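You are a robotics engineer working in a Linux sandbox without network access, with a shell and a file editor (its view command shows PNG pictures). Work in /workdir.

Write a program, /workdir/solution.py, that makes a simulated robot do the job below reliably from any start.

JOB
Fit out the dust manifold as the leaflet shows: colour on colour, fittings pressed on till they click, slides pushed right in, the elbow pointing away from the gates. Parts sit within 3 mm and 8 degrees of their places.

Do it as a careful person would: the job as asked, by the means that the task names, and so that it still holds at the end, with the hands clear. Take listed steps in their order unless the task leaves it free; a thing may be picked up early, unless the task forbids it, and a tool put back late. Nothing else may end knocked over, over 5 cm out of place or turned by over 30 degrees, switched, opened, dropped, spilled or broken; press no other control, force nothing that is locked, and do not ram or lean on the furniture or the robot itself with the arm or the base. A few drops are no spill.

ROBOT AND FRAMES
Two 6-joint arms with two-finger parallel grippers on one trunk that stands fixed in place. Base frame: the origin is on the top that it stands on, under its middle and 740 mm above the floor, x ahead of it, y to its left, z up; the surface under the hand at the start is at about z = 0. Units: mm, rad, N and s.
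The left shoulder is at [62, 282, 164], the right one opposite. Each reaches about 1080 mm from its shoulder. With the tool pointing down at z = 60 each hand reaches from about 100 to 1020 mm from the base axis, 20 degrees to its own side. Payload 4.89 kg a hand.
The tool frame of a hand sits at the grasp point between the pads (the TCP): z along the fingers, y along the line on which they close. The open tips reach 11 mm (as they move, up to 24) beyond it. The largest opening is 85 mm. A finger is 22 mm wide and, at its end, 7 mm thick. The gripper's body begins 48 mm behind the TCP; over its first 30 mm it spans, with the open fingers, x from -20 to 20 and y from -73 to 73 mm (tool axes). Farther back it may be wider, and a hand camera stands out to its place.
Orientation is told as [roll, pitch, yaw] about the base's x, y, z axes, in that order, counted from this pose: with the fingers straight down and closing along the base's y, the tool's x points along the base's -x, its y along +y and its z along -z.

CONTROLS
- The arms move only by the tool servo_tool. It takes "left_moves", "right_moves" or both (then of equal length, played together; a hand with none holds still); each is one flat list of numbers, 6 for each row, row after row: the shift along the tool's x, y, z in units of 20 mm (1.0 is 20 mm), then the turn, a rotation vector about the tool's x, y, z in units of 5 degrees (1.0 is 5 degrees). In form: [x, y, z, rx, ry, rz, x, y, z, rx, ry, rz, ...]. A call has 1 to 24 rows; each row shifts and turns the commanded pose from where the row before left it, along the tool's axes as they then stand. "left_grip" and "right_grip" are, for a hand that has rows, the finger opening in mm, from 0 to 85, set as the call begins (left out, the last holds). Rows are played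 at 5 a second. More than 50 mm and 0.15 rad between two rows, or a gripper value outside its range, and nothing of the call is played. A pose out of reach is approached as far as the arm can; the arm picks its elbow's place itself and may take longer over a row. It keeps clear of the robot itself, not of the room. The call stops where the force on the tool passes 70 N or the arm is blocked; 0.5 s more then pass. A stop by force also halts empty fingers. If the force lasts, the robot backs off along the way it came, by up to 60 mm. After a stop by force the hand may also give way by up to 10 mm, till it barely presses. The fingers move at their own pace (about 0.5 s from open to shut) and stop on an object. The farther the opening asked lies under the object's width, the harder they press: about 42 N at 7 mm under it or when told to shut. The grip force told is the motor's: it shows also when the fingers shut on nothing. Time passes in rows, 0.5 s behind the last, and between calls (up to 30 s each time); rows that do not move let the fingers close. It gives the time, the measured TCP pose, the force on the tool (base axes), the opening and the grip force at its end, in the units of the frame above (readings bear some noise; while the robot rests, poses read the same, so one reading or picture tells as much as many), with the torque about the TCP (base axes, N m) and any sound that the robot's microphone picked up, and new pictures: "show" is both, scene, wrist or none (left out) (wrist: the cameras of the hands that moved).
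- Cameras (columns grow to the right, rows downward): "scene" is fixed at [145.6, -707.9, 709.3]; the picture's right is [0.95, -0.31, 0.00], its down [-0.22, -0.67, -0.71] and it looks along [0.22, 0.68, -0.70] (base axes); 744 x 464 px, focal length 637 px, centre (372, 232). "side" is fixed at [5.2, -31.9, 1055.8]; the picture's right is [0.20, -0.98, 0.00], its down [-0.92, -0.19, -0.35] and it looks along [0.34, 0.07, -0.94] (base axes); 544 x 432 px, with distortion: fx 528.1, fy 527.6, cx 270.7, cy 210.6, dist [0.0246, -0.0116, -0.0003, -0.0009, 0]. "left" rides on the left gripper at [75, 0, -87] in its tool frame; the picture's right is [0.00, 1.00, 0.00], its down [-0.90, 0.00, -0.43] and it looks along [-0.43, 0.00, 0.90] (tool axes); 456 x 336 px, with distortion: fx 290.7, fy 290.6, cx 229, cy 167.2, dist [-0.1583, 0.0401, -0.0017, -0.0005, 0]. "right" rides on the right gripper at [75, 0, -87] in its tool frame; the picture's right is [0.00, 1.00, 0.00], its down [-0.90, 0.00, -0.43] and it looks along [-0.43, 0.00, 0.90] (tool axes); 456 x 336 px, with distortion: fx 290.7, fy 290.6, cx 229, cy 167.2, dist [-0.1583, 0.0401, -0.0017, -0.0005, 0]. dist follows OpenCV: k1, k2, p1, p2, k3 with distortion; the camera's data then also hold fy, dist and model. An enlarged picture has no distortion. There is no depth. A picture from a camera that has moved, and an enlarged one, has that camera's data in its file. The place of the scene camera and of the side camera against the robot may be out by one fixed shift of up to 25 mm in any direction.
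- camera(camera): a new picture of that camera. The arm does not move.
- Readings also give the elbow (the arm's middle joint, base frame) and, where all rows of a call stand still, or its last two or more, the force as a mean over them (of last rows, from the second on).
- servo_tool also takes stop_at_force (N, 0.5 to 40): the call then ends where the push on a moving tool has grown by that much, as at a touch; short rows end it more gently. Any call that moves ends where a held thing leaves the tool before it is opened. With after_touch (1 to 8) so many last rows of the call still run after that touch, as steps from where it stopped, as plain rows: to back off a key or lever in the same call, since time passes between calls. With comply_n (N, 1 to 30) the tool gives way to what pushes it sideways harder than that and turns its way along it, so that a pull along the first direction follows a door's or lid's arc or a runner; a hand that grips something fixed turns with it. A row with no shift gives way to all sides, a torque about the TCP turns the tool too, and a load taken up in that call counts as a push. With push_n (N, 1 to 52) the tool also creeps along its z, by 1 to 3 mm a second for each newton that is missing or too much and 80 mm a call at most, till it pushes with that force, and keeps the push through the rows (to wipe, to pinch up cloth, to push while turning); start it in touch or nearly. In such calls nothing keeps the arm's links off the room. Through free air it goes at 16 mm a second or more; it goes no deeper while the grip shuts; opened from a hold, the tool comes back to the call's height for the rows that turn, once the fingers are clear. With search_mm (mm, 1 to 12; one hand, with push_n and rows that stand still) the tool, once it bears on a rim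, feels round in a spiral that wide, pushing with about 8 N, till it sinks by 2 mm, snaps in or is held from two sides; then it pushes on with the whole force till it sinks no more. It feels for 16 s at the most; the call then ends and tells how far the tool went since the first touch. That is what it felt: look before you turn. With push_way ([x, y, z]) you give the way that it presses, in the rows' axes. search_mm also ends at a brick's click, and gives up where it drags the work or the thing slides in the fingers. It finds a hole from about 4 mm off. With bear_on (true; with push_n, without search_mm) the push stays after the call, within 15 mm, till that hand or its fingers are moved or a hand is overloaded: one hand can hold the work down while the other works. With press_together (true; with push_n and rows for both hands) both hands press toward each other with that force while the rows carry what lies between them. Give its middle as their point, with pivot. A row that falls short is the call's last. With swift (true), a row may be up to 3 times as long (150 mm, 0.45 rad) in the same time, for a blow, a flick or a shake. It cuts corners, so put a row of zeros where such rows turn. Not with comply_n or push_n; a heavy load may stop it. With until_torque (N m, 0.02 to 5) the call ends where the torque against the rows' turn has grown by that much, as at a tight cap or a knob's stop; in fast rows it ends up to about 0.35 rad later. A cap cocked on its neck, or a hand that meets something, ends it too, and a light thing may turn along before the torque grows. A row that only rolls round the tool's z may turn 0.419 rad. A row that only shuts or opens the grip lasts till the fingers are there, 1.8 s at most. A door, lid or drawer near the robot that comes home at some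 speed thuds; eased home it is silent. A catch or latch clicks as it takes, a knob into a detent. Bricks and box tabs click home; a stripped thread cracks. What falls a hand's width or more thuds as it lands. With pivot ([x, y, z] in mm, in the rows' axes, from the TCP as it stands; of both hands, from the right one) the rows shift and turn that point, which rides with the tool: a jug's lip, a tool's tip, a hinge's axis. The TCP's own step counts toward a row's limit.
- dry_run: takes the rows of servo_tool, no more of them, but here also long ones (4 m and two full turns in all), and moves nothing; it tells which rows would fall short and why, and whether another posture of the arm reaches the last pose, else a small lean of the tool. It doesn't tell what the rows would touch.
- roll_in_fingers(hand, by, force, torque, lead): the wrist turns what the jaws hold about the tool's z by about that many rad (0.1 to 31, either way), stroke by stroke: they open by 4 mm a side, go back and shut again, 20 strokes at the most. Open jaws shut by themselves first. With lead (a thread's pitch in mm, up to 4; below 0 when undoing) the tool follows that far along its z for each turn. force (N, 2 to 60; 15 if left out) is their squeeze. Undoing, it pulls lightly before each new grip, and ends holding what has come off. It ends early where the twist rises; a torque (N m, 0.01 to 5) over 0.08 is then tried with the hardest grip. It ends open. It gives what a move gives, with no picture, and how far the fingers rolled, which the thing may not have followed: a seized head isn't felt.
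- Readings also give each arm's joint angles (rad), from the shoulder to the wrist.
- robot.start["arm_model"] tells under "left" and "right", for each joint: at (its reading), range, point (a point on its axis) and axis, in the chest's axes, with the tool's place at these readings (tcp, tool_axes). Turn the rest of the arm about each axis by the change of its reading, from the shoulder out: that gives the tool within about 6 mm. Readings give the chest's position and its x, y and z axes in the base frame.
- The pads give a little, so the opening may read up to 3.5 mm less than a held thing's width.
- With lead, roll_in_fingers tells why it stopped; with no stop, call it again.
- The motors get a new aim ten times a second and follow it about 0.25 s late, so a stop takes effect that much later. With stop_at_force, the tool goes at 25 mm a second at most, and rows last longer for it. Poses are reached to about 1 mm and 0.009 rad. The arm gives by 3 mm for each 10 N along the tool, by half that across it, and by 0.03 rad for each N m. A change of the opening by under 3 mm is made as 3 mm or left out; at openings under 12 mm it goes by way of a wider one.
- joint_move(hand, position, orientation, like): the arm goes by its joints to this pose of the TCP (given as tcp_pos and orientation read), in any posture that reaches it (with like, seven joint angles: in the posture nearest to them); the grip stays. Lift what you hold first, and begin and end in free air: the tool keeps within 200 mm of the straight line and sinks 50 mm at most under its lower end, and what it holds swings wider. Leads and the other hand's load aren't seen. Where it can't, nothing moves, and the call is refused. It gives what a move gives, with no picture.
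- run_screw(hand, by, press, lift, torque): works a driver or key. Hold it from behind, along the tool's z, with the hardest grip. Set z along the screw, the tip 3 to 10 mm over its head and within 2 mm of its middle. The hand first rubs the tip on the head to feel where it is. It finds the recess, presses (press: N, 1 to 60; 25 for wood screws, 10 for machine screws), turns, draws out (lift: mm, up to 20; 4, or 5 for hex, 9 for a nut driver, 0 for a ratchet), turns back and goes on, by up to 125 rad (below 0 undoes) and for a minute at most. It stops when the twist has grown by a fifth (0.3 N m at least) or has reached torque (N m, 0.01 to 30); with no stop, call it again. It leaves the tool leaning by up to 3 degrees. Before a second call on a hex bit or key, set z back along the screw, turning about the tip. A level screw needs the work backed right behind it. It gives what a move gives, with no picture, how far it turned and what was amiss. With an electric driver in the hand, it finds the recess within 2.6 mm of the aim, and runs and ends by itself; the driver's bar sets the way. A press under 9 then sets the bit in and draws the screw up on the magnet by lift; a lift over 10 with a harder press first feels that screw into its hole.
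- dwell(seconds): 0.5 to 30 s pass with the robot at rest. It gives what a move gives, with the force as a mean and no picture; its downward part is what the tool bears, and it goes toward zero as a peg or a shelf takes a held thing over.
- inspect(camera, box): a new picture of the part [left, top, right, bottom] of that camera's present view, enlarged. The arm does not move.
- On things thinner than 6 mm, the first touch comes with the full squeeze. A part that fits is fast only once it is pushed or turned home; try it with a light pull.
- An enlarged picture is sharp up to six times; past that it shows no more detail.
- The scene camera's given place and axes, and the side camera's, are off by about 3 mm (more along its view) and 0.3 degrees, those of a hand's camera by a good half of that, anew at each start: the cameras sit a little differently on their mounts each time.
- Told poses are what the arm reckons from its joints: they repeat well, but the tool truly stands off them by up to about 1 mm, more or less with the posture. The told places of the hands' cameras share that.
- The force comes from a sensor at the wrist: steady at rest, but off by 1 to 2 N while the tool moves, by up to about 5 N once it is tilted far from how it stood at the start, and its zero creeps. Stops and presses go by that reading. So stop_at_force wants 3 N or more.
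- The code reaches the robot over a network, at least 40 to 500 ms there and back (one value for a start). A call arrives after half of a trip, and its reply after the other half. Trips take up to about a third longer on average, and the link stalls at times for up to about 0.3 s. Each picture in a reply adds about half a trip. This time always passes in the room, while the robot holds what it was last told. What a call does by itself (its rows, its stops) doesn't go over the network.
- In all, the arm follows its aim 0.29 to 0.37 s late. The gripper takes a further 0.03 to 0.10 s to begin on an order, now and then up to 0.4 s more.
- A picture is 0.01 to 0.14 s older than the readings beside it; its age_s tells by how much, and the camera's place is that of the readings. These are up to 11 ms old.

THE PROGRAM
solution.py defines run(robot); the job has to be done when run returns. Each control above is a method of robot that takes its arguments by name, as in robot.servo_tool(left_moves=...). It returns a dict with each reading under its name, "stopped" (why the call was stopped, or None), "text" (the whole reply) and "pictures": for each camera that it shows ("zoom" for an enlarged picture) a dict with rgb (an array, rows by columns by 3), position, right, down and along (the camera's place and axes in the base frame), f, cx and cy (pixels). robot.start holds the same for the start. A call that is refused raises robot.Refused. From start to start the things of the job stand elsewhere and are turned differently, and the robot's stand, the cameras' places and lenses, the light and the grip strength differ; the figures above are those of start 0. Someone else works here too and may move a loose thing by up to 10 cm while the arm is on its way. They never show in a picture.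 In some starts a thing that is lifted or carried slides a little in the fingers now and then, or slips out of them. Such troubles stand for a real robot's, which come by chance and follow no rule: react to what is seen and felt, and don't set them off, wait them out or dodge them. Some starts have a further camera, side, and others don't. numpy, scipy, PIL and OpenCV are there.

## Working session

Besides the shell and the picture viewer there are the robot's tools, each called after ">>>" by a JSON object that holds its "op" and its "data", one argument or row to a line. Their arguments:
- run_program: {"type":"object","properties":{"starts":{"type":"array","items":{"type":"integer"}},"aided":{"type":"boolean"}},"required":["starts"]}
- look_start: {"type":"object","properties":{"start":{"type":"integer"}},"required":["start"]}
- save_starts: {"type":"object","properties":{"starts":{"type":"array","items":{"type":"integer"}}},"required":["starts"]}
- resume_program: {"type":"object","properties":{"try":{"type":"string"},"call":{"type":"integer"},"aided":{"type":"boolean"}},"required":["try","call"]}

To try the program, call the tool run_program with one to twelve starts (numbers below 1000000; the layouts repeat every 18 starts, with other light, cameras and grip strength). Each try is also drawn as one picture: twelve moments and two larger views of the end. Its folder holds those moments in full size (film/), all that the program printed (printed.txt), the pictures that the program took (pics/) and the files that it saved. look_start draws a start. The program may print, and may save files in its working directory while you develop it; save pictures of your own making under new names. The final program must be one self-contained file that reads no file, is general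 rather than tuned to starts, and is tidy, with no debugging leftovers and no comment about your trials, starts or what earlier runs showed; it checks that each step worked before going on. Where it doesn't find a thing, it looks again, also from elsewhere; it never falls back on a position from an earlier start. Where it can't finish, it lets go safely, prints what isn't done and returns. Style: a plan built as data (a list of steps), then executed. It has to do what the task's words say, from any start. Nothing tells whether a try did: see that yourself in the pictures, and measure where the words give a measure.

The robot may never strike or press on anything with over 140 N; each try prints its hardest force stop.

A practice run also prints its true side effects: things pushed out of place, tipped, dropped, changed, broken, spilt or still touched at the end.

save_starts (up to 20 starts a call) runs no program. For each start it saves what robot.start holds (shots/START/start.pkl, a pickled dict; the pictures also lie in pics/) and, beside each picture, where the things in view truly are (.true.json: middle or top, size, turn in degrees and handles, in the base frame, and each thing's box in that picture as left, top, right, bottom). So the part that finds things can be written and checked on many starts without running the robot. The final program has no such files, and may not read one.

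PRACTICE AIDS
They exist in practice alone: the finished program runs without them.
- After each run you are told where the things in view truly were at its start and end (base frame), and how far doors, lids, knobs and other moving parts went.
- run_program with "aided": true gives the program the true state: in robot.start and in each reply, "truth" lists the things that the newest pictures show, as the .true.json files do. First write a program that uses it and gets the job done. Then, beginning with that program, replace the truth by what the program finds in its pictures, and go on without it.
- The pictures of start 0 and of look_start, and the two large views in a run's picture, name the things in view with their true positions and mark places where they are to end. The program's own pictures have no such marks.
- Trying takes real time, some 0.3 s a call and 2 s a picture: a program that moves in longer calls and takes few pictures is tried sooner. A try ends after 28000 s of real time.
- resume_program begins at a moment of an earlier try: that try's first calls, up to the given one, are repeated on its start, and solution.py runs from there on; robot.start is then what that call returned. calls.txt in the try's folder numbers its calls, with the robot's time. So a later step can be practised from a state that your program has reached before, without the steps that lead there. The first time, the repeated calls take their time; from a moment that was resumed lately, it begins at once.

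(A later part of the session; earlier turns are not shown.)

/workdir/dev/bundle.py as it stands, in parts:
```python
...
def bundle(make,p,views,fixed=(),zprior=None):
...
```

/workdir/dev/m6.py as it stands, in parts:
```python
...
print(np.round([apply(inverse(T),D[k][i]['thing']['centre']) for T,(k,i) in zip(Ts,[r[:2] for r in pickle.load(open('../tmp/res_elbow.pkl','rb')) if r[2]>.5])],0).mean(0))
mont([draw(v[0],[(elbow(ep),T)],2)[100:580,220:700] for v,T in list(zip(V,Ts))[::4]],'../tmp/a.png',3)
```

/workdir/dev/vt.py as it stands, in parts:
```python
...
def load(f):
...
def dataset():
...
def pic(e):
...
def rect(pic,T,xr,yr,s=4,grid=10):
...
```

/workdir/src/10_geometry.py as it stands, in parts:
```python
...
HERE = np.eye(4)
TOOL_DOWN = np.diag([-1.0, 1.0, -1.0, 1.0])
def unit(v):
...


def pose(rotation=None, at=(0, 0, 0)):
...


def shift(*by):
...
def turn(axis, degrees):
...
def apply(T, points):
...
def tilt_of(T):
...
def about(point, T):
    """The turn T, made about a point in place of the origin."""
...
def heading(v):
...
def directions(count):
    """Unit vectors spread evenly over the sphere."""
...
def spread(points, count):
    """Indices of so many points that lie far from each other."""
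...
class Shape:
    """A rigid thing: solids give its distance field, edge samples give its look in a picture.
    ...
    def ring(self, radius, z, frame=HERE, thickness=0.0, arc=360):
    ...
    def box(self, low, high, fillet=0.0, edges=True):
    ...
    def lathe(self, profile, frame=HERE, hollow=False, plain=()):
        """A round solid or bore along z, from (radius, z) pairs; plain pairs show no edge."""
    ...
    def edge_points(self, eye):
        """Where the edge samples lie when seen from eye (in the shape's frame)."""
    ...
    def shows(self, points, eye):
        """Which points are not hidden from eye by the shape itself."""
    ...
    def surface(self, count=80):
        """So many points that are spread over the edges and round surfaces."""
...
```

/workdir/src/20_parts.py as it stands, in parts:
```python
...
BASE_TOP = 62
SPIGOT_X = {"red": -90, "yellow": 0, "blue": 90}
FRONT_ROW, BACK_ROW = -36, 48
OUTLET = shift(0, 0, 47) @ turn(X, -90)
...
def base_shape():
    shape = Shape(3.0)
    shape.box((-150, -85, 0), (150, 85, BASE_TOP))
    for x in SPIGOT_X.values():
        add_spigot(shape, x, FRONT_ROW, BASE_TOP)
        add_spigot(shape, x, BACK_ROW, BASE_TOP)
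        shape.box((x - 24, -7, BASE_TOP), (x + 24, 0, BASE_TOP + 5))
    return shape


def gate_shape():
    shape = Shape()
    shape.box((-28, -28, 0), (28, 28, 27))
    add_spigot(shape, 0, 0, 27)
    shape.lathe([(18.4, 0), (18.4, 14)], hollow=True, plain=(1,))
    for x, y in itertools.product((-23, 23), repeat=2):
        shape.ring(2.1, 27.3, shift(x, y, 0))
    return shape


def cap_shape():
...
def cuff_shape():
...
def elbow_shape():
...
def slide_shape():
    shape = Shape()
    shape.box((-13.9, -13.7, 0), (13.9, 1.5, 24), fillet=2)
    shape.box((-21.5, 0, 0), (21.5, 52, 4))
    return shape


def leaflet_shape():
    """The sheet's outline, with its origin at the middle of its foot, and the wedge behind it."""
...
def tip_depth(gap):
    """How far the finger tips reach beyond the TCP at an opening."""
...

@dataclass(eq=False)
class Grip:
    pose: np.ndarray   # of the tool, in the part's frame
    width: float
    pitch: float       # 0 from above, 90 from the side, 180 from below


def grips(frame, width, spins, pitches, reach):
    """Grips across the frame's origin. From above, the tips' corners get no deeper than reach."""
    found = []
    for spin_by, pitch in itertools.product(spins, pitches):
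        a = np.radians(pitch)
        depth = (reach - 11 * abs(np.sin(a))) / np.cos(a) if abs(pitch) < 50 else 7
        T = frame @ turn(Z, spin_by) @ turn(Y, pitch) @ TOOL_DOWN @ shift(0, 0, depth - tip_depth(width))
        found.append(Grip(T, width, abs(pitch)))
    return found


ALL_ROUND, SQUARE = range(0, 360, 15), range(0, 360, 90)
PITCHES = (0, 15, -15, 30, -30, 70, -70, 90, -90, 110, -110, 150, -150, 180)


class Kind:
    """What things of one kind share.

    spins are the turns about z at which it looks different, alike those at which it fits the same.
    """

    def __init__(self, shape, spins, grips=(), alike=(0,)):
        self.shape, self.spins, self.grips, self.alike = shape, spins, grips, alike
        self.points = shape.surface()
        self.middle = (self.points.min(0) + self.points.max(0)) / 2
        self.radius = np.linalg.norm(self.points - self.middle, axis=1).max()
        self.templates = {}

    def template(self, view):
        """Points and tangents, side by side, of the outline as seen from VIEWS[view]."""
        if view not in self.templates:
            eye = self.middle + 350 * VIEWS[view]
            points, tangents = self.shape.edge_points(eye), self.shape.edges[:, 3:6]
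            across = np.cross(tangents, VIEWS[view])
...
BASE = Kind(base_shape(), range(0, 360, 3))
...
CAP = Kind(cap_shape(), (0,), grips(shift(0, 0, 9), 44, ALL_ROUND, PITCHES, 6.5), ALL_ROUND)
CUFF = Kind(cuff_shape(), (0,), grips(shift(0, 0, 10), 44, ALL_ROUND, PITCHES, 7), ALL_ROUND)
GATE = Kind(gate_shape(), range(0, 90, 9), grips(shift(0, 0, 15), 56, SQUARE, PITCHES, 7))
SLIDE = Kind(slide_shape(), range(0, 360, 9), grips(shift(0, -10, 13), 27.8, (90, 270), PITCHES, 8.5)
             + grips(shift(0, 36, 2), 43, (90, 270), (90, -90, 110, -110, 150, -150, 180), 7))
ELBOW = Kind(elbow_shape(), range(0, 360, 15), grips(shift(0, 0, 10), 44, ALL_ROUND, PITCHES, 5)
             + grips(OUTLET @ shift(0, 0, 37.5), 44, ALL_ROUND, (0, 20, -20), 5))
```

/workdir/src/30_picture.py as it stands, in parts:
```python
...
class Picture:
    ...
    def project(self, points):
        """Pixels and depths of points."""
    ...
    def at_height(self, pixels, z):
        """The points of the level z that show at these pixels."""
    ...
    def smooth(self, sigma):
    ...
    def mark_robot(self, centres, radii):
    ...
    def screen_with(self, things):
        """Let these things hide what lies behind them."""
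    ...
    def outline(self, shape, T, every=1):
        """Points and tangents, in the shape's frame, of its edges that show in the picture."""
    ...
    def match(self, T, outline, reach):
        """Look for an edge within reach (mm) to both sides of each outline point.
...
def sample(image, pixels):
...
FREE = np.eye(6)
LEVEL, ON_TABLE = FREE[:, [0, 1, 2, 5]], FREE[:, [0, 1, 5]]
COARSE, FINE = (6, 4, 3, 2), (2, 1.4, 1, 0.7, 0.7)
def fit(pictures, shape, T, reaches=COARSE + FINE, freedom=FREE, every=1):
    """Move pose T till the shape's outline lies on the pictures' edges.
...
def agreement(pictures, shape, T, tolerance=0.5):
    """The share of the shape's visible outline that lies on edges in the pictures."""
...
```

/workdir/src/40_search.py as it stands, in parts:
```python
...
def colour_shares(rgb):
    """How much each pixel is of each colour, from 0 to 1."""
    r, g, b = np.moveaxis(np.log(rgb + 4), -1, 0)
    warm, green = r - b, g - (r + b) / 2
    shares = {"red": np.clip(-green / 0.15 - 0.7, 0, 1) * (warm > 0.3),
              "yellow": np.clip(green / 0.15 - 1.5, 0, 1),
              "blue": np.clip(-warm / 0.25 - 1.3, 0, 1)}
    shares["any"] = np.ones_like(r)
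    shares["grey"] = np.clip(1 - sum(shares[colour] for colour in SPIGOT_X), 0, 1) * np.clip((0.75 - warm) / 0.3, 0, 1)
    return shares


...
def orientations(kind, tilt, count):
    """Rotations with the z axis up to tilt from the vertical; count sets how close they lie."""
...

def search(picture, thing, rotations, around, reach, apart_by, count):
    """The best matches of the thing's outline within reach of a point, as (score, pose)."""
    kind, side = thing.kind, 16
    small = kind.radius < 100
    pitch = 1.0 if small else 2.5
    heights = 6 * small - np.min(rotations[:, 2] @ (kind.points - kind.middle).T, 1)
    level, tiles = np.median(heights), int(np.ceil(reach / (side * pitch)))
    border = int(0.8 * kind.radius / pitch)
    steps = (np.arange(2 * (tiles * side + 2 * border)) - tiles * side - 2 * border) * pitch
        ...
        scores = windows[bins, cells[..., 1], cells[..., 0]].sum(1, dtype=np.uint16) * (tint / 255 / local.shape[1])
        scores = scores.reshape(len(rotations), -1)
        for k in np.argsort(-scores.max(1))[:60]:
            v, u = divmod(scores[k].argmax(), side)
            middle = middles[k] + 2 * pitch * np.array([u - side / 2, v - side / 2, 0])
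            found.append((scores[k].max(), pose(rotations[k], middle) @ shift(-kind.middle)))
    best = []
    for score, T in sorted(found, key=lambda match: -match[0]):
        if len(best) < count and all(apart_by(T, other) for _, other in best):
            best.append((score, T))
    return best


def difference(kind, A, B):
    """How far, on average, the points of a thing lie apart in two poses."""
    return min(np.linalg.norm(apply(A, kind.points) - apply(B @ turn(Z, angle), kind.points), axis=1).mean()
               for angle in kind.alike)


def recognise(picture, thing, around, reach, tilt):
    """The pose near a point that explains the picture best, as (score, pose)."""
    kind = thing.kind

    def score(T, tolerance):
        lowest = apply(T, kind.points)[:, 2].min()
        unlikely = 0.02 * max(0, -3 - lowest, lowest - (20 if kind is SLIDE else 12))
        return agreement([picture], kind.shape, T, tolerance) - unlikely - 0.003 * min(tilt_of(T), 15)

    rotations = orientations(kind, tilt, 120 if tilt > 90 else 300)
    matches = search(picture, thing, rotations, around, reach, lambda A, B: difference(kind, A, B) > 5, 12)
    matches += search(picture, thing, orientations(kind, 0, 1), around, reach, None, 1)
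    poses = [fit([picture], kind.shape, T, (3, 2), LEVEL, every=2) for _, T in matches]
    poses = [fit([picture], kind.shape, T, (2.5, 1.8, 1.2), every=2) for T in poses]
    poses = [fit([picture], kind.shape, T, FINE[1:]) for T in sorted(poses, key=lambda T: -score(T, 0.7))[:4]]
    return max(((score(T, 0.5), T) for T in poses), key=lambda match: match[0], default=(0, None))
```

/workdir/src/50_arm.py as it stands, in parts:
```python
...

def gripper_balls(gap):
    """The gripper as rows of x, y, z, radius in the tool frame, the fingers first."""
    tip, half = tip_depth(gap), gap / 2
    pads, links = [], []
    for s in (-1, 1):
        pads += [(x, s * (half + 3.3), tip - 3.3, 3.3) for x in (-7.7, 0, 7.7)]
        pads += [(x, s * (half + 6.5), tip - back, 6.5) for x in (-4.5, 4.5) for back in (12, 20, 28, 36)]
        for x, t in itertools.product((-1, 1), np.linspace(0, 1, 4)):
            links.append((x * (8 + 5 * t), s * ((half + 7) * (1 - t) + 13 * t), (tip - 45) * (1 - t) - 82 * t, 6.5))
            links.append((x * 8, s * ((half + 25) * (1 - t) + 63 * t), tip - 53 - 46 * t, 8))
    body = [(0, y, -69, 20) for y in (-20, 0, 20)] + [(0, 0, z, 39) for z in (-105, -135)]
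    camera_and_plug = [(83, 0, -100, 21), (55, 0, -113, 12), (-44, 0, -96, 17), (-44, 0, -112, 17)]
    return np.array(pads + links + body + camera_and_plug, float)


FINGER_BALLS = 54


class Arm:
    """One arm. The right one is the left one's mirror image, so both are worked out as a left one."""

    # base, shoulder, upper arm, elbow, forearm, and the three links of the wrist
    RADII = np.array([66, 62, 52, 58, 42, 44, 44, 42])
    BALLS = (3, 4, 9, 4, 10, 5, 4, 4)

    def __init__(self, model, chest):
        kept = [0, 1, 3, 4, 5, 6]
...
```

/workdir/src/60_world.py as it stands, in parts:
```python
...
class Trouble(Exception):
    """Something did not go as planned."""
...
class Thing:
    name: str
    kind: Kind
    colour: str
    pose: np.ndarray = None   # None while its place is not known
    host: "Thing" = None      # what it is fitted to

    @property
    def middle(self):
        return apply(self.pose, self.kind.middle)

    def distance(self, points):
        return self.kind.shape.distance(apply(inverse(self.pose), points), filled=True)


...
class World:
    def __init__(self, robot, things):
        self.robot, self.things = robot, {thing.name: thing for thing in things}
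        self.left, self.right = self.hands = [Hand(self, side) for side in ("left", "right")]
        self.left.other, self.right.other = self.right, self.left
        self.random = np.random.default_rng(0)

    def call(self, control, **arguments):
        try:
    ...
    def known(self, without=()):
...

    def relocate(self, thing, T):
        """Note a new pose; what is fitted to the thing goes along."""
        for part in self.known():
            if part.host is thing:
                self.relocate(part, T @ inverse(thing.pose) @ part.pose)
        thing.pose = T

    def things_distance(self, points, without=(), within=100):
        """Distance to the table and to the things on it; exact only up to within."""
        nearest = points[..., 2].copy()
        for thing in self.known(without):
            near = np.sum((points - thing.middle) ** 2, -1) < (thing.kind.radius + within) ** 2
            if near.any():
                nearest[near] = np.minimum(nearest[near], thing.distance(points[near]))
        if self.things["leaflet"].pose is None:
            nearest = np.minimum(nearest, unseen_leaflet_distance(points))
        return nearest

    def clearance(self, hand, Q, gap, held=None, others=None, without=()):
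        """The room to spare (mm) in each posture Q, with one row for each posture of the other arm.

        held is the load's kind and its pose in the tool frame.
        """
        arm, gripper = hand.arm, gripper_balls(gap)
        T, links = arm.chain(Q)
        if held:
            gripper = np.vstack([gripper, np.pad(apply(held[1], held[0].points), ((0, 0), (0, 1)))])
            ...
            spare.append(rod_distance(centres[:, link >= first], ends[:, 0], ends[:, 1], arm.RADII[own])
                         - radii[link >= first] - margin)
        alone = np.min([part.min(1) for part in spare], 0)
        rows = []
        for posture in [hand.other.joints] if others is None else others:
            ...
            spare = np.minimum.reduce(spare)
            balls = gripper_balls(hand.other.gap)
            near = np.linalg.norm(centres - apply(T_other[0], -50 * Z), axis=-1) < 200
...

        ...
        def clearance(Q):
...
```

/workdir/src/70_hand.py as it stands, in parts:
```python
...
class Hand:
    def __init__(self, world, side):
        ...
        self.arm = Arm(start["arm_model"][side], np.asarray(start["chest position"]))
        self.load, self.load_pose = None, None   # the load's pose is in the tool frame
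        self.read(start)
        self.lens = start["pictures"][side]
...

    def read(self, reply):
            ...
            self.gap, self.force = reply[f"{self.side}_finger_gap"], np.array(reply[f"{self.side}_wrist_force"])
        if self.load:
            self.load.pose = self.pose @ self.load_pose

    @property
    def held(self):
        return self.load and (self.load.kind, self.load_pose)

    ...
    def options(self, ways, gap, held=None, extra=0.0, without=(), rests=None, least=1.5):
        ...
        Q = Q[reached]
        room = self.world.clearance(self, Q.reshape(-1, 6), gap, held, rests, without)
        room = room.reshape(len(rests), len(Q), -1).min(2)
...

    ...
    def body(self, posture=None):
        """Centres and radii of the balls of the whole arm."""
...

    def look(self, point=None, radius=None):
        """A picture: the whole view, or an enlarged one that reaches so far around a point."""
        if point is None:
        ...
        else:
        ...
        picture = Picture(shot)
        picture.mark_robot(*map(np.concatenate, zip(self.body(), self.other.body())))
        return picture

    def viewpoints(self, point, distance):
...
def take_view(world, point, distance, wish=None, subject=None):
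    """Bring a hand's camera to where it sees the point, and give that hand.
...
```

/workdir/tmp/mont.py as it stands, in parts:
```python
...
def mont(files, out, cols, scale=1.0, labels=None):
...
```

```bash
cd /workdir && cat > dev/m8.py <<'E'
from bundle import *
D=dataset()
def views(name,mid,pred=lambda t:True):
    return [(pic(D[k][i]),T,((0,0,0),D[k][i]['thing']['foot_top_z'][0])) for k,i,s,T,*r in pickle.load(open(f'../tmp/res_{name}.pkl','rb')) if D[k][i]['thing']['tilt']<1 and s>.6][:36]
def spig(s,at,p):
    f=shift(at); s.lathe([(p['ro'],0),(p['ro'],p['zc']),(p['rt'],12)],f); s.lathe([(p['ri'],p['zf']),(p['ri'],12)],f,hollow=True)
SP=dict(ro=17.9,zc=10.5,rt=16.8,ri=14.9,zf=0.4)
def gate(p):
    s=Shape(2); s.box((-p['w'],-p['w'],0),(p['w'],p['w'],p['h'])); spig(s,(0,0,27),p)
    for x,y in itertools.product((-p['rx'],p['rx']),repeat=2): s.ring(p['rr'],p['rz'],shift(x,y,0))
    return s
def cuff(p):
    s=Shape(2); pr=[(p['r0'],0),(p['r0'],p['zs']),(17,24)]
    for k in range(4): pr+=[(p['rb'],26+6*k),(p['rt'],32+6*k)]
    s.lathe(pr,plain=(2,4,6,8)); s.lathe([(18.4,0),(18.4,19),(p['ri'],23),(p['ri'],50)],hollow=True,plain=(1,2))
    return s
def slide(p):
    s=Shape(2); s.box((-p['w'],p['y0'],0),(p['w'],p['y1'],24),fillet=p['f']); s.box((-p['b'],0,0),(p['b'],p['L'],p['t'])); return s
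def base(p):
    s=Shape(3.0); s.box((-p['a'],-p['b'],0),(p['a'],p['b'],62))
    for x in (-p['px'],0,p['px']):
        spig(s,(x,p['y0'],62),p); spig(s,(x,p['y1'],62),p); s.box((x-p['bw'],p['b0'],62),(x+p['bw'],p['b1'],62+p['bh']))
    return s
w=sys.argv[1]
if w=='a':
    bundle(gate,dict(SP,w=28,h=27,rx=23,rr=2.1,rz=27.3),views('gate',0),zprior=1)
    bundle(cuff,dict(r0=21.9,zs=19.4,rb=19,rt=17.5,ri=15),views('cuff',0),zprior=1)
else:
    bundle(slide,dict(w=13.9,y0=-13.7,y1=1.5,f=2,L=52,t=4,b=21.5),views('slide',0),zprior=1)
    V=[]
    for k in D:
        for e in D[k]:
            if e['tag']=='wide' and e['view']==1:
                t=[t for t in e['truth'] if 'base' in t['name']][0]; p=pic(e)
                V.append((p,fit([p],BASE.shape,shift(*t['centre'][:2],0)@turn(Z,t['yaw'])),((0,0,0),0))); print(k,(V[-1][1][:3,3]-[*t['centre'][:2],0]).round(1),round(agreement([p],BASE.shape,V[-1][1],1),2),end='; ')
    for n in (26,27,30,31):
        p=load(glob.glob(f'/workdir/runs/004_start1/pics/{n:03d}*.png')[0]); V.append((p,fit([p],BASE.shape,shift(261,-15,0)@turn(Z,-86.3)),((0,0,0),0)))
    print(); bundle(base,dict(SP,a=150,b=85,px=90,y0=-36,y1=48,bw=24,b0=-7,b1=0,bh=5),V,zprior=1,fixed=('px',))
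E
cd dev; python3 m8.py a > ../tmp/o1 2>&1 & cd /workdir/dev; python3 m8.py b; wait; cat ../tmp/o1
```

```text
slide w 13.97(0.01), y0 -13.86(0.02), y1 1.58(0.02), f 2.31(0.05), L 51.40(0.03), t 3.73(0.05), b 21.61(0.01) agree [0.79 0.88 0.96]
0 [ 3.5 -1.4  1.6] 0.63; 1 [ 0.7 -1.   2.6] 0.58; 3 [-0.   0.7 -2.2] 0.64; 4 [ 0.3  1.8 -0.5] 0.57; 5 [-1.   0.2 -1.8] 0.62; 6 [-0.8 -0.4 -1.6] 0.6; 7 [0.8 1.6 1. ] 0.57; 10 [ 1.3  1.4 -1.9] 0.66; 11 [-0.4  1.4 -1.5] 0.58; 12 [-1.2 -1.3  2. ] 0.6; 13 [ 0.5 -0.6 -1.8] 0.6; 14 [ 1.3  1.5 -1.3] 0.64; 15 [ 0.4  1.3 -0.4] 0.66; 16 [ 2.4 -0.  -2.1] 0.66; 
base ro 17.89(0.01), zc 10.58(0.03), rt 17.86(0.01), ri 14.60(0.01), zf 0.83(0.03), a 149.64(0.01), b 84.80(0.01), y0 -35.99(0.01), y1 47.96(0.01), bw 24.19(0.03), b0 -6.77(0.01), b1 0.23(0.01), bh 5.61(0.03) agree [0.53 0.57 0.63]
gate ro 17.98(0.01), zc 10.46(0.02), rt 16.77(0.01), ri 15.00(0.01), zf 0.42(0.03), w 27.88(0.01), h 26.62(0.01), rx 22.83(0.01), rr 2.42(0.01), rz 27.75(0.03) agree [0.77 0.82 0.85]
cuff r0 22.01(0.01), zs 19.28(0.03), rb 19.01(0.01), rt 17.51(0.01), ri 14.86(0.01) agree [0.57 0.64 0.69]
```

```bash
cd /workdir && python3 - <<'E'
s=open('src/20_parts.py').read()
s=s.replace('shape.box((-28, -28, 0), (28, 28, 27))','shape.box((-27.9, -27.9, 0), (27.9, 27.9, 26.6))').replace('''product((-23, 23), repeat=2):
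        shape.ring(2.1, 27.3,''','''product((-22.85, 22.85), repeat=2):
        shape.ring(2.4, 27.7,''')
s=s.replace('shape.box((-13.9, -13.7, 0), (13.9, 1.5, 24), fillet=2)','shape.box((-14, -13.9, 0), (14, 1.6, 24), fillet=2.3)').replace('shape.box((-21.5, 0, 0), (21.5, 52, 4))','shape.box((-21.6, 0, 0), (21.6, 51.4, 3.8))')
s=s.replace('shape.box((-150, -85, 0), (150, 85, BASE_TOP))','shape.box((-149.7, -84.8, 0), (149.7, 84.8, BASE_TOP))').replace('shape.box((x - 24, -7, BASE_TOP), (x + 24, 0, BASE_TOP + 5))','shape.box((x - 24.2, -6.8, BASE_TOP), (x + 24.2, 0.2, BASE_TOP + 5.6))').replace('27.8, (90, 270)','28, (90, 270)')
open('src/20_parts.py','w').write(s)
E
cat > dev/s4.py <<'E'
from vt import *
D=dataset(); F=[];B=[]
for k,i,s,T,*r in pickle.load(open('../tmp/res_gate.pkl','rb')):
    e=D[k][i]; p=pic(e); t=e['thing']
    for a in SQUARE:
        A=T@turn(Z,a); c=-A[:3,1]@unit(p.eye-apply(A,(0,-28,14)))
        if c<.15: continue
        front=abs((heading(A[:3,0])-t['yaw']+180)%360-180)<20
        im=rect(p,A@shift(0,-28,0)@turn(X,90),(-28,28),(0,27),2,grid=1000)
        cv2.putText(im,f'{c:.2f}',(0,10),0,.4,(0,255,0)); (F if front else B).append((c,im))
print(len(F),len(B))
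F.sort(key=lambda x:x[0]);B.sort(key=lambda x:x[0])
mont([x[1] for x in F[:24]]+[x[1] for x in B[::2][:24]],'../tmp/a.png',12,1.2)
E
cd dev; python3 s4.py
```

```text
15 40
```

View /workdir/tmp/a.png

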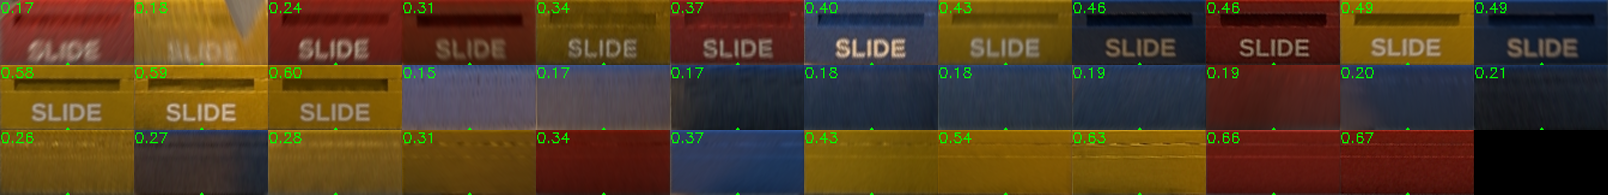

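```bash
cd /workdir && cat >> src/40_search.py <<'E'


def lettering(picture, T):
    """How strongly letters show on the front face of a gate in pose T; None if that face is not in sight."""
    x, z = np.meshgrid(np.arange(-19, 19.1, 0.5), np.arange(4, 9.1))
    band = apply(T, np.stack([x, np.full_like(x, -28), z], -1))
    if -T[:3, 1] @ unit(picture.eye - band.mean((0, 1))) < 0.22 or picture.shows(band).mean() < 0.95:
        return None
    rows = np.log(sample(picture.smooth(1), picture.project(band)[0]) + 10)
    ripple = np.linalg.norm(cv2.GaussianBlur(rows, (5, 3), 0) - cv2.GaussianBlur(rows, (17, 3), 0), axis=2)
    return np.median(ripple[:, 8:-8].mean(0))


def colour_share(picture, points, colour):
    """How much of a colour shows at these points."""
    points = points[picture.shows(points)]
    if not len(points):
        return 0.0
    return colour_shares(sample(picture.smooth(1), picture.project(points[None])[0]))[colour].mean()


def spigot_colours(picture, T):
    """The colours of the base's front row of spigots, along its x; None where it is not plain to see."""
    colours = []
    for x in SPIGOT_X.values():
        a = np.radians(np.arange(0, 360, 10))
        rim = apply(T, np.stack([x + 16.4 * np.cos(a), FRONT_ROW + 16.4 * np.sin(a), 0 * a + BASE_TOP + 12], 1))
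        share, colour = max((colour_share(picture, rim, colour), colour) for colour in SPIGOT_X)
        colours.append(colour if share > 0.3 else None)
    return colours
E
cat > dev/s5.py <<'E'
from vt import *
D=dataset(); F=[];B=[]
for k,i,s,T,*r in pickle.load(open('../tmp/res_gate.pkl','rb')):
    e=D[k][i]; p=pic(e); t=e['thing']
    for a in SQUARE:
        A=T@turn(Z,a); v=lettering(p,A)
        if v is not None: (F if abs((heading(A[:3,0])-t['yaw']+180)%360-180)<20 else B).append(v)
print(np.sort(F).round(3),np.sort(B).round(3)[-8:])
for k in D:
    for e in D[k]:
        if e['tag']=='wide' and e['view']==1:
            t=[t for t in e['truth'] if 'base' in t['name']][0]; p=pic(e); T=fit([p],BASE.shape,shift(*t['centre'][:2],0)@turn(Z,t['yaw']),freedom=LEVEL)
            print(k,''.join((c or '-')[0] for c in spigot_colours(p,T)),''.join((c or '-')[0] for c in spigot_colours(p,T@shift(0,12,0)@turn(Z,180))),end='; ')
from collections import defaultdict
S=defaultdict(list)
for k in list(D)[::2]:
    for e in D[k]:
        if e['tag']!='zoom' or e['view']>3: continue
        n=e['thing']['name'].split(); p=pic(e)
        for nm,kind,tilt in ((('cap',CAP,26),('slide',SLIDE,26),('elbow',ELBOW,181)) if n[-1] in('cap','slide','elbow') else (('gate',GATE,26),('cuff',CUFF,26))):
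            if nm!=n[-1]: S[n[-1]+' as '+nm].append(recognise(p,Thing('x',kind,'grey' if n[-1] in('cap','slide','elbow') else n[0]),np.array(e['thing']['centre']),16,tilt)[0])
print()
for n in S: print(n,np.sort(S[n])[-6:].round(2))
E
cd dev; python3 s5.py
```

```text
[0.109 0.123 0.123 0.124 0.129 0.141 0.141 0.142 0.161 0.165 0.165 0.166
 0.173] [0.011 0.012 0.014 0.014 0.015 0.015 0.018 0.018]
0 ryb ---; 1 r-b ---; 3 r-b ---; 4 ryb ---; 5 ryb ---; 6 r-b ---; 7 ry- ---; 10 ryb ---; 11 ry- ---; 12 ryb ---; 13 ryb ---; 14 ryb ---; 15 ryb ---; 16 ry- ---; 
slide as cap [0.31 0.33 0.33 0.33 0.34 0.34]
slide as elbow [0.52 0.54 0.54 0.57 0.58 0.61]
elbow as cap [0.29 0.32 0.32 0.35 0.37 0.55]
elbow as slide [0.26 0.27 0.3  0.31 0.37 0.43]
cap as slide [0.32 0.33 0.33 0.37 0.37 0.4 ]
cap as elbow [0.4  0.41 0.44 0.46 0.51 0.54]
gate as cuff [0.31 0.33 0.33 0.34 0.38 0.42]
cuff as gate [0.25 0.25 0.26 0.27 0.27 0.33]
```

```bash
cd /workdir && python3 - <<'E'
import re
# gripper geometry goes before the parts
s=open('src/50_arm.py').read()
a=s.index('def gripper_balls'); b=s.index('class Arm:')
grip=s[a:s.index('FINGER_BALLS')]
s=s[:a]+s[b:]
open('src/50_arm.py','w').write(s)
s=open('src/20_parts.py').read()
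a=s.index('@dataclass(eq=False)\nclass Grip')
s=s[:a]+grip+'''@dataclass(eq=False)
class Grip:
    pose: np.ndarray   # of the tool, in the part's frame
    width: float
    pitch: float       # 0 from above, 90 from the side, 180 from below

    @property
    def opening(self):
        return self.width + 13


def grips(frame, width, spins, pitches, reach):
    """Grips across the frame's origin. From above, the tips' corners get no deeper than reach."""
    found = []
    for spin_by, pitch in itertools.product(spins, pitches):
        a = np.radians(pitch)
        depth = (reach - 11 * abs(np.sin(a))) / np.cos(a) if abs(pitch) < 50 else 7
        T = frame @ turn(Z, spin_by) @ turn(Y, pitch) @ TOOL_DOWN @ shift(0, 0, depth - tip_depth(width))
        found.append(Grip(T, width, tilt_of(T @ TOOL_DOWN)))
    return found


class Kind:
    """What things of one kind share. One looks the same at symmetry turns about its z axis."""

    def __init__(self, shape, symmetry, spins, all_grips=()):
        self.shape, self.spins, self.round = shape, spins, symmetry > 4
        self.turns = np.array([turn(Z, 360 * k / symmetry) for k in range(symmetry)])
        self.points = shape.surface()
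        self.middle = (self.points.min(0) + self.points.max(0)) / 2
        self.radius = np.linalg.norm(self.points - self.middle, axis=1).max()
        self.grips = [grip for grip in all_grips if self.closes_freely(grip)]
        self.templates = {}

    def closes_freely(self, grip):
        balls = gripper_balls(grip.width + 4)
        return np.min(self.shape.distance(apply(grip.pose, balls[:, :3]), filled=True) - balls[:, 3]) > 1

    def aligned(self, T, like):
        """Of the poses that look the same as T, the one that is turned least against another."""
        poses = T @ self.turns
        return poses[np.argmax(np.sum(poses[:, :3, :3] * like[:3, :3], (1, 2)))]

    def difference(self, A, B):
        """How far, on average, the points of the thing lie apart in two poses."""
        return np.linalg.norm(apply(A, self.points) - apply(self.aligned(B, A), self.points), axis=1).mean()

    def template(self, view):
        """Points and tangents, side by side, of the outline as seen from VIEWS[view]."""
        if view not in self.templates:
            eye = self.middle + 350 * VIEWS[view]
            points, tangents = self.shape.edge_points(eye), self.shape.edges[:, 3:6]
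            across = np.cross(tangents, VIEWS[view])
            shown = np.flatnonzero(self.shape.shows(points, eye) & (np.linalg.norm(across, axis=1) > 0.3))
            flat = np.hstack([np.cross(points, VIEWS[view]), 6 * np.abs(unit(across))])
            self.templates[view] = np.hstack([points, tangents])[shown[spread(flat[shown], 56)]]
        return self.templates[view]


VIEWS = directions(300)
ALL_ROUND, SQUARE = range(0, 360, 15), range(0, 360, 90)
FROM_ABOVE, FROM_ELSEWHERE = (0, 15, -15, 30, -30), (70, -70, 90, -90, 110, -110, 150, -150, 180)
PITCHES = FROM_ABOVE + FROM_ELSEWHERE

BASE = Kind(base_shape(), 1, range(0, 360, 3))
LEAFLET = Kind(leaflet_shape(), 1, range(-110, -69, 2))
CAP = Kind(cap_shape(), 72, (0,), grips(shift(0, 0, 9), 44, ALL_ROUND, PITCHES, 6.5))
CUFF = Kind(cuff_shape(), 72, (0,), grips(shift(0, 0, 10), 44, ALL_ROUND, PITCHES, 7))
GATE = Kind(gate_shape(), 4, range(0, 90, 9), grips(shift(0, 0, 15), 56, SQUARE, PITCHES, 7))
SLIDE = Kind(slide_shape(), 1, range(0, 360, 9),
             grips(shift(0, -11.5, 13), 28, (90, 270), PITCHES, 8)
             + grips(shift(0, 36, 2), 43, (90, 270), FROM_ELSEWHERE, 7))
ELBOW = Kind(elbow_shape(), 1, ALL_ROUND,
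             grips(shift(0, 0, 9), 44, ALL_ROUND, PITCHES, 3)
             + grips(OUTLET @ shift(0, 0, 39), 44, ALL_ROUND, (0, 70, -70, 90, -90, 110, -110), 6))
'''
open('src/20_parts.py','w').write(s)
s=open('src/40_search.py').read()
a=s.index('def difference'); b=s.index('def recognise')
s=s[:a]+s[b:]
s=s.replace('difference(kind, A, B)','kind.difference(A, B)')
a=s.index('def spigot_colours')
s=s[:a]+'''def spigot_colours(picture, T):
    """The colours of the front row of spigots of a base in pose T, or None if they are not plain to see."""
    a = np.radians(np.arange(0, 360, 10))
    rim = np.stack([16.4 * np.cos(a), FRONT_ROW + 16.4 * np.sin(a), np.full_like(a, BASE_TOP + 12)], 1)
    shares = [{colour: colour_share(picture, apply(T, rim + x * X), colour) for colour in COLOURS} for x in SPIGOT_X]
    order = max(itertools.permutations(COLOURS), key=lambda order: sum(map(dict.get, shares, order)))
    return order if np.median(list(map(dict.get, shares, order))) > 0.3 else None
'''
s=s.replace('for colour in SPIGOT_X), 0, 1)','for colour in COLOURS), 0, 1)')
open('src/40_search.py','w').write(s)
s=open('src/20_parts.py').read()
s=s.replace('SPIGOT_X = {"red": -90, "yellow": 0, "blue": 90}','COLOURS = ("red", "yellow", "blue")\nSPIGOT_X = (-90, 0, 90)').replace('SPIGOT_X.values()','SPIGOT_X')
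open('src/20_parts.py','w').write(s)
s=open('src/60_world.py').read()
s=s.replace('''    host: "Thing" = None      # what it is fitted to
''','''    host: "Thing" = None      # what it is fitted to
    last_seen: np.ndarray = None
    front_known: bool = False
''').replace('''    def distance(self, points):
        return self.kind''','''    def lose(self):
        self.last_seen, self.pose, self.front_known = self.middle, None, False

    def distance(self, points):
        return self.kind''')
s=s.replace('def clearance(self, hand, Q, gap, held=None, others=None, without=()):','def clearance(self, hand, Q, gap, held=None, others=None, other_gap=None, without=()):').replace('gripper_balls(hand.other.gap)','gripper_balls(other_gap or hand.other.gap)')
s=s.replace('''        self.random = np.random.default_rng(0)
''','''        self.random = np.random.default_rng(0)
        self.spigot_colours = None
''')
open('src/60_world.py','w').write(s)
s=open('src/70_hand.py').read()
s=s.replace('gap, held, rests, without)','gap, held, rests, without=without)')
s=s.replace('''        self.load, self.load_pose = None, None   # the load's pose is in the tool frame
''','''        self.load, self.load_pose, self.load_width = None, None, None   # its pose is in the tool frame
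''')
s=s.replace('''        if self.load:
            self.load.pose = self.pose @ self.load_pose
''','''        if self.load:
            self.load.pose = self.pose @ self.load_pose

    def holds_fast(self):
        return abs(self.gap - self.load_width + 1) < 4
''')
s=s.replace('''        picture.mark_robot(*map(np.concatenate, zip(self.body(), self.other.body())))
''','''        picture.mark_robot(*map(np.concatenate, zip(self.body(), self.other.body())))
        picture.screen_with(self.world.known((subject,)))
''').replace('def look(self, point=None, radius=None):','def look(self, subject=None, point=None, radius=None):')
s=s.replace('''"""A picture: the whole view, or an enlarged one that reaches so far around a point."""''','''"""A picture of a thing: the whole view, or an enlarged one that reaches so far around a point."""''')
open('src/70_hand.py','w').write(s)
E
cat > src/75_find.py <<'E'


# ======================================================================================
# Finding things
# ======================================================================================

# Places to look at, the likelier ones first; together their views cover the table.
SPOTS = [(300, 0), (330, -330), (570, 0), (330, 280), (120, 250), (450, -400), (170, -280),
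         (450, 330), (0, 180), (300, 520), (300, -560), (0, -180)]
SURE = 0.5   # least agreement of a pose with an enlarged picture


def find_missing(world):
    """Look till the places of all things are known: first where one was last seen, then all over."""
    def missing():
        return [thing for thing in world.things.values() if thing.pose is None]

    for sweep in range(3):
        spots = [thing.last_seen[:2] for thing in missing() if thing.last_seen is not None]
        side = unit([np.cos(2.2 * sweep), np.sin(2.2 * sweep), 2]) if sweep else Z
        for spot in spots + SPOTS:
            if not missing():
                return
            try:
                hand = take_view(world, np.array([*spot, 20.0]), 380 - 50 * sweep, lambda eyes: 4000 * (1 - eyes @ side))
            except Trouble:
                continue
            identify(world, hand, missing(), thorough=sweep > 0)
    if missing():
        raise Trouble("could not find the " + ", ".join(thing.name for thing in missing()))


def identify(world, hand, wanted, thorough):
    """Search the hand's view for the wanted things, and check each match."""
    wide = hand.look()
    centre = wide.at_height(wide.size * [0.5, 0.45], 20)
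    checked = []
    for thing in wanted:
        kind, small = thing.kind, thing.kind.radius < 100
        tumbled = small and (kind is ELBOW or thorough or thing.last_seen is not None)
        if thing.pose is not None:
            continue
        wide.screen_with(world.known())
        rotations = orientations(kind, 181, 30) if tumbled else orientations(kind, 25 * (kind is CUFF), 100)
        matches = search(wide, thing, rotations, centre, 290, 4,
                         lambda A, B: np.linalg.norm(apply(A, kind.middle) - apply(B, kind.middle)) > 30 * small)
        for score, T in matches:
            middle = apply(T, kind.middle)
            if thing.pose is not None or score < 0.3:
                break
            if not small:
                check_large(world, wide, thing, T)
            elif all(np.linalg.norm(middle - other) > 20 for other in checked):
                checked.append(middle)
                check_part(world, hand.look(None, middle, 62), thing.colour, middle, tumbled)


def check_large(world, picture, thing, T):
    shape = thing.kind.shape
    T = fit([picture], shape, T, (10, 7, 5, 3, 2), ON_TABLE)
    points, tangents = picture.outline(shape, T)
    if thing.kind is BASE:
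        colours = spigot_colours(picture, T)
        if colours and agreement([picture], shape, T, 2) > SURE:
            world.spigot_colours = colours
            place_base(world, T)
    elif min(np.sum(np.abs(tangents[:, 0]) > 0.9), 2 * np.sum(np.abs(tangents[:, 0]) < 0.1)) > 20:
        if agreement([picture], shape, T, 3) > SURE:
            thing.pose = T


def place_base(world, T):
    base = world.things["base"]
    for part in world.things.values():
        if part.host:
            part.pose = (T if part.host is base else part.host.pose) @ part.seat
    base.pose = T


def check_part(world, picture, colour, point, tumbled):
    """Tell which part of that colour lies at the point, if any, and note its pose."""
    alike = [thing for thing in world.things.values() if thing.colour == colour]
    rivals = {thing.kind: thing for thing in alike}
    score, T, kind = max(((*recognise(picture, thing, point, 16, 181 if tumbled or kind is ELBOW else 26), kind)
                          for kind, thing in rivals.items()), key=lambda match: match[0])
    for thing in alike:
        if score > SURE and thing.kind is kind and thing.pose is None:
            thing.pose = T
            if kind is GATE:
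                read_front(world, thing, picture)
            return


def refit(picture, thing, freedom=FREE):
    """The pose of a thing that lies about where it is thought to be, as (agreement, pose)."""
    shape, best = thing.kind.shape, (0, thing.pose)
    axes = picture.camera[:3, :3].T
    nudges = [HERE] + [shift(way * 7 * axis) for axis in axes[:2] for way in (-1, 1)]
    if freedom is FREE:
        nudges += [about(thing.middle, turn(axis, way * 14)) for axis in axes for way in (-1, 1)]
    for nudge in nudges:
        T = fit([picture], shape, nudge @ thing.pose, (4, 3) + FINE + (0.5,), freedom)
        best = max(best, (agreement([picture], shape, T), T), key=lambda match: match[0])
        if best[0] > 0.65:
            break
    return best[0], thing.kind.aligned(best[1], thing.pose)


def read_front(world, gate, picture):
    """Turn the gate's frame to its lettered face if that shows. Gives the normals of the blank faces."""
    blank = []
    for T in gate.pose @ GATE.turns:
        face = apply(T, (0, -28, 6.5))
        sight = face + np.linspace(0.05, 0.4, 15)[:, None] * (picture.eye - face)
        ripple = lettering(picture, T)
        if ripple is not None and world.things_distance(sight, (gate,)).min() > 1:
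            if ripple > 0.07:
                gate.pose, gate.front_known = T, True
            elif ripple < 0.035:
                blank.append(-T[:3, 1])
    return blank


def look_again(world, hand, part):
    """Measure a part that lies on the table anew. Gives the picture, or None if the part has gone."""
    picture = hand.look(part, part.middle, part.kind.radius + 16)
    anew = recognise(picture, part, part.middle, 16, 181 if tilt_of(part.pose) > 26 else 26)
    score, T = max(anew, refit(picture, part), key=lambda match: match[0])
    if score < SURE:
        part.lose()
        return None
    part.front_known &= part.kind.difference(T, part.pose) < 8
    part.pose = part.kind.aligned(T, part.pose)
    return picture


def find_front(world, gate):
    """Look at the gate's sides till the one with the slot is known."""
    blank = []
    for attempt in range(6):
        unseen = [T for T in gate.pose @ GATE.turns if all(-T[:3, 1] @ normal < 0.7 for normal in blank)]
        if len(unseen) == 1 and not gate.front_known:
            gate.pose, gate.front_known = unseen[0], True
        if gate.front_known:
            return
        normals = np.array([-T[:3, 1] for T in unseen or gate.pose @ GATE.turns])
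        weights = world.random.uniform(0.8, 1.2, len(normals)) ** attempt
        hand = take_view(world, gate.middle, 260, lambda eyes: -1500 * np.clip(eyes @ normals.T / 0.1 - 2.7, 0, 1) @ weights, gate)
        picture = look_again(world, hand, gate)
        if not picture:
            raise Trouble(f"the {gate.name} is not where it was")
        blank += read_front(world, gate, picture)
    raise Trouble(f"could not see the slot of the {gate.name}")
E
python3 - <<'E'
s=open('/workdir/src/40_search.py').read()
s=s.replace('def search(picture, thing, rotations, around, reach, apart_by, count):','def search(picture, thing, rotations, around, reach, count=1, distinct=None):').replace('all(apart_by(T, other)','all(distinct(T, other)')
s=s.replace('reach, lambda A, B: kind.difference(A, B) > 5, 12)','reach, 12, lambda A, B: kind.difference(A, B) > 5)').replace('around, reach, None, 1)','around, reach)')
open('/workdir/src/40_search.py','w').write(s)
s=open('/workdir/src/60_world.py').read()
a=s.index('    def relocate'); b=s.index('    def things_distance')
s=s[:a]+'''    def relocate(self, thing, T):
        """Note a new pose; what is fitted to the thing goes along."""
        thing.pose = T
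        for part in self.things.values():
            if part.host is thing:
                self.relocate(part, None if T is None else T @ part.seat)

'''+s[b:]
s=s.replace('''    host: "Thing" = None      # what it is fitted to
''','''    host: "Thing" = None      # what it is fitted to
    seat: np.ndarray = None   # its pose in the host's frame
''')
open('/workdir/src/60_world.py','w').write(s)
s=open('/workdir/src/75_find.py').read()
a=s.index('def place_base'); b=s.index('def check_part')
s=s[:a]+s[b:]
s=s.replace('place_base(world, T)','world.relocate(thing, T)').replace('if thing.pose is None]\n\n    for sweep','if thing.pose is None and not thing.host]\n\n    for sweep')
open('/workdir/src/75_find.py','w').write(s)
E
```

```text
(no output)
```

```bash
cd /workdir && wc -l src/*.py && cat dev/build.sh
```

```text
   15 src/00_head.py
  220 src/10_geometry.py
  178 src/20_parts.py
  155 src/30_picture.py
  132 src/40_search.py
   91 src/50_arm.py
  165 src/60_world.py
  162 src/70_hand.py
  145 src/75_find.py
   23 src/80_job.py
 1286 total
#!/bin/bash
# build.sh            -> final program
# build.sh dev/x.py   -> src pieces + experiment appended (may override run)
cd /workdir; cat src/*.py "$@" > solution.py; python3 -c "import ast;ast.parse(open('solution.py').read())" && wc -l solution.py
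```

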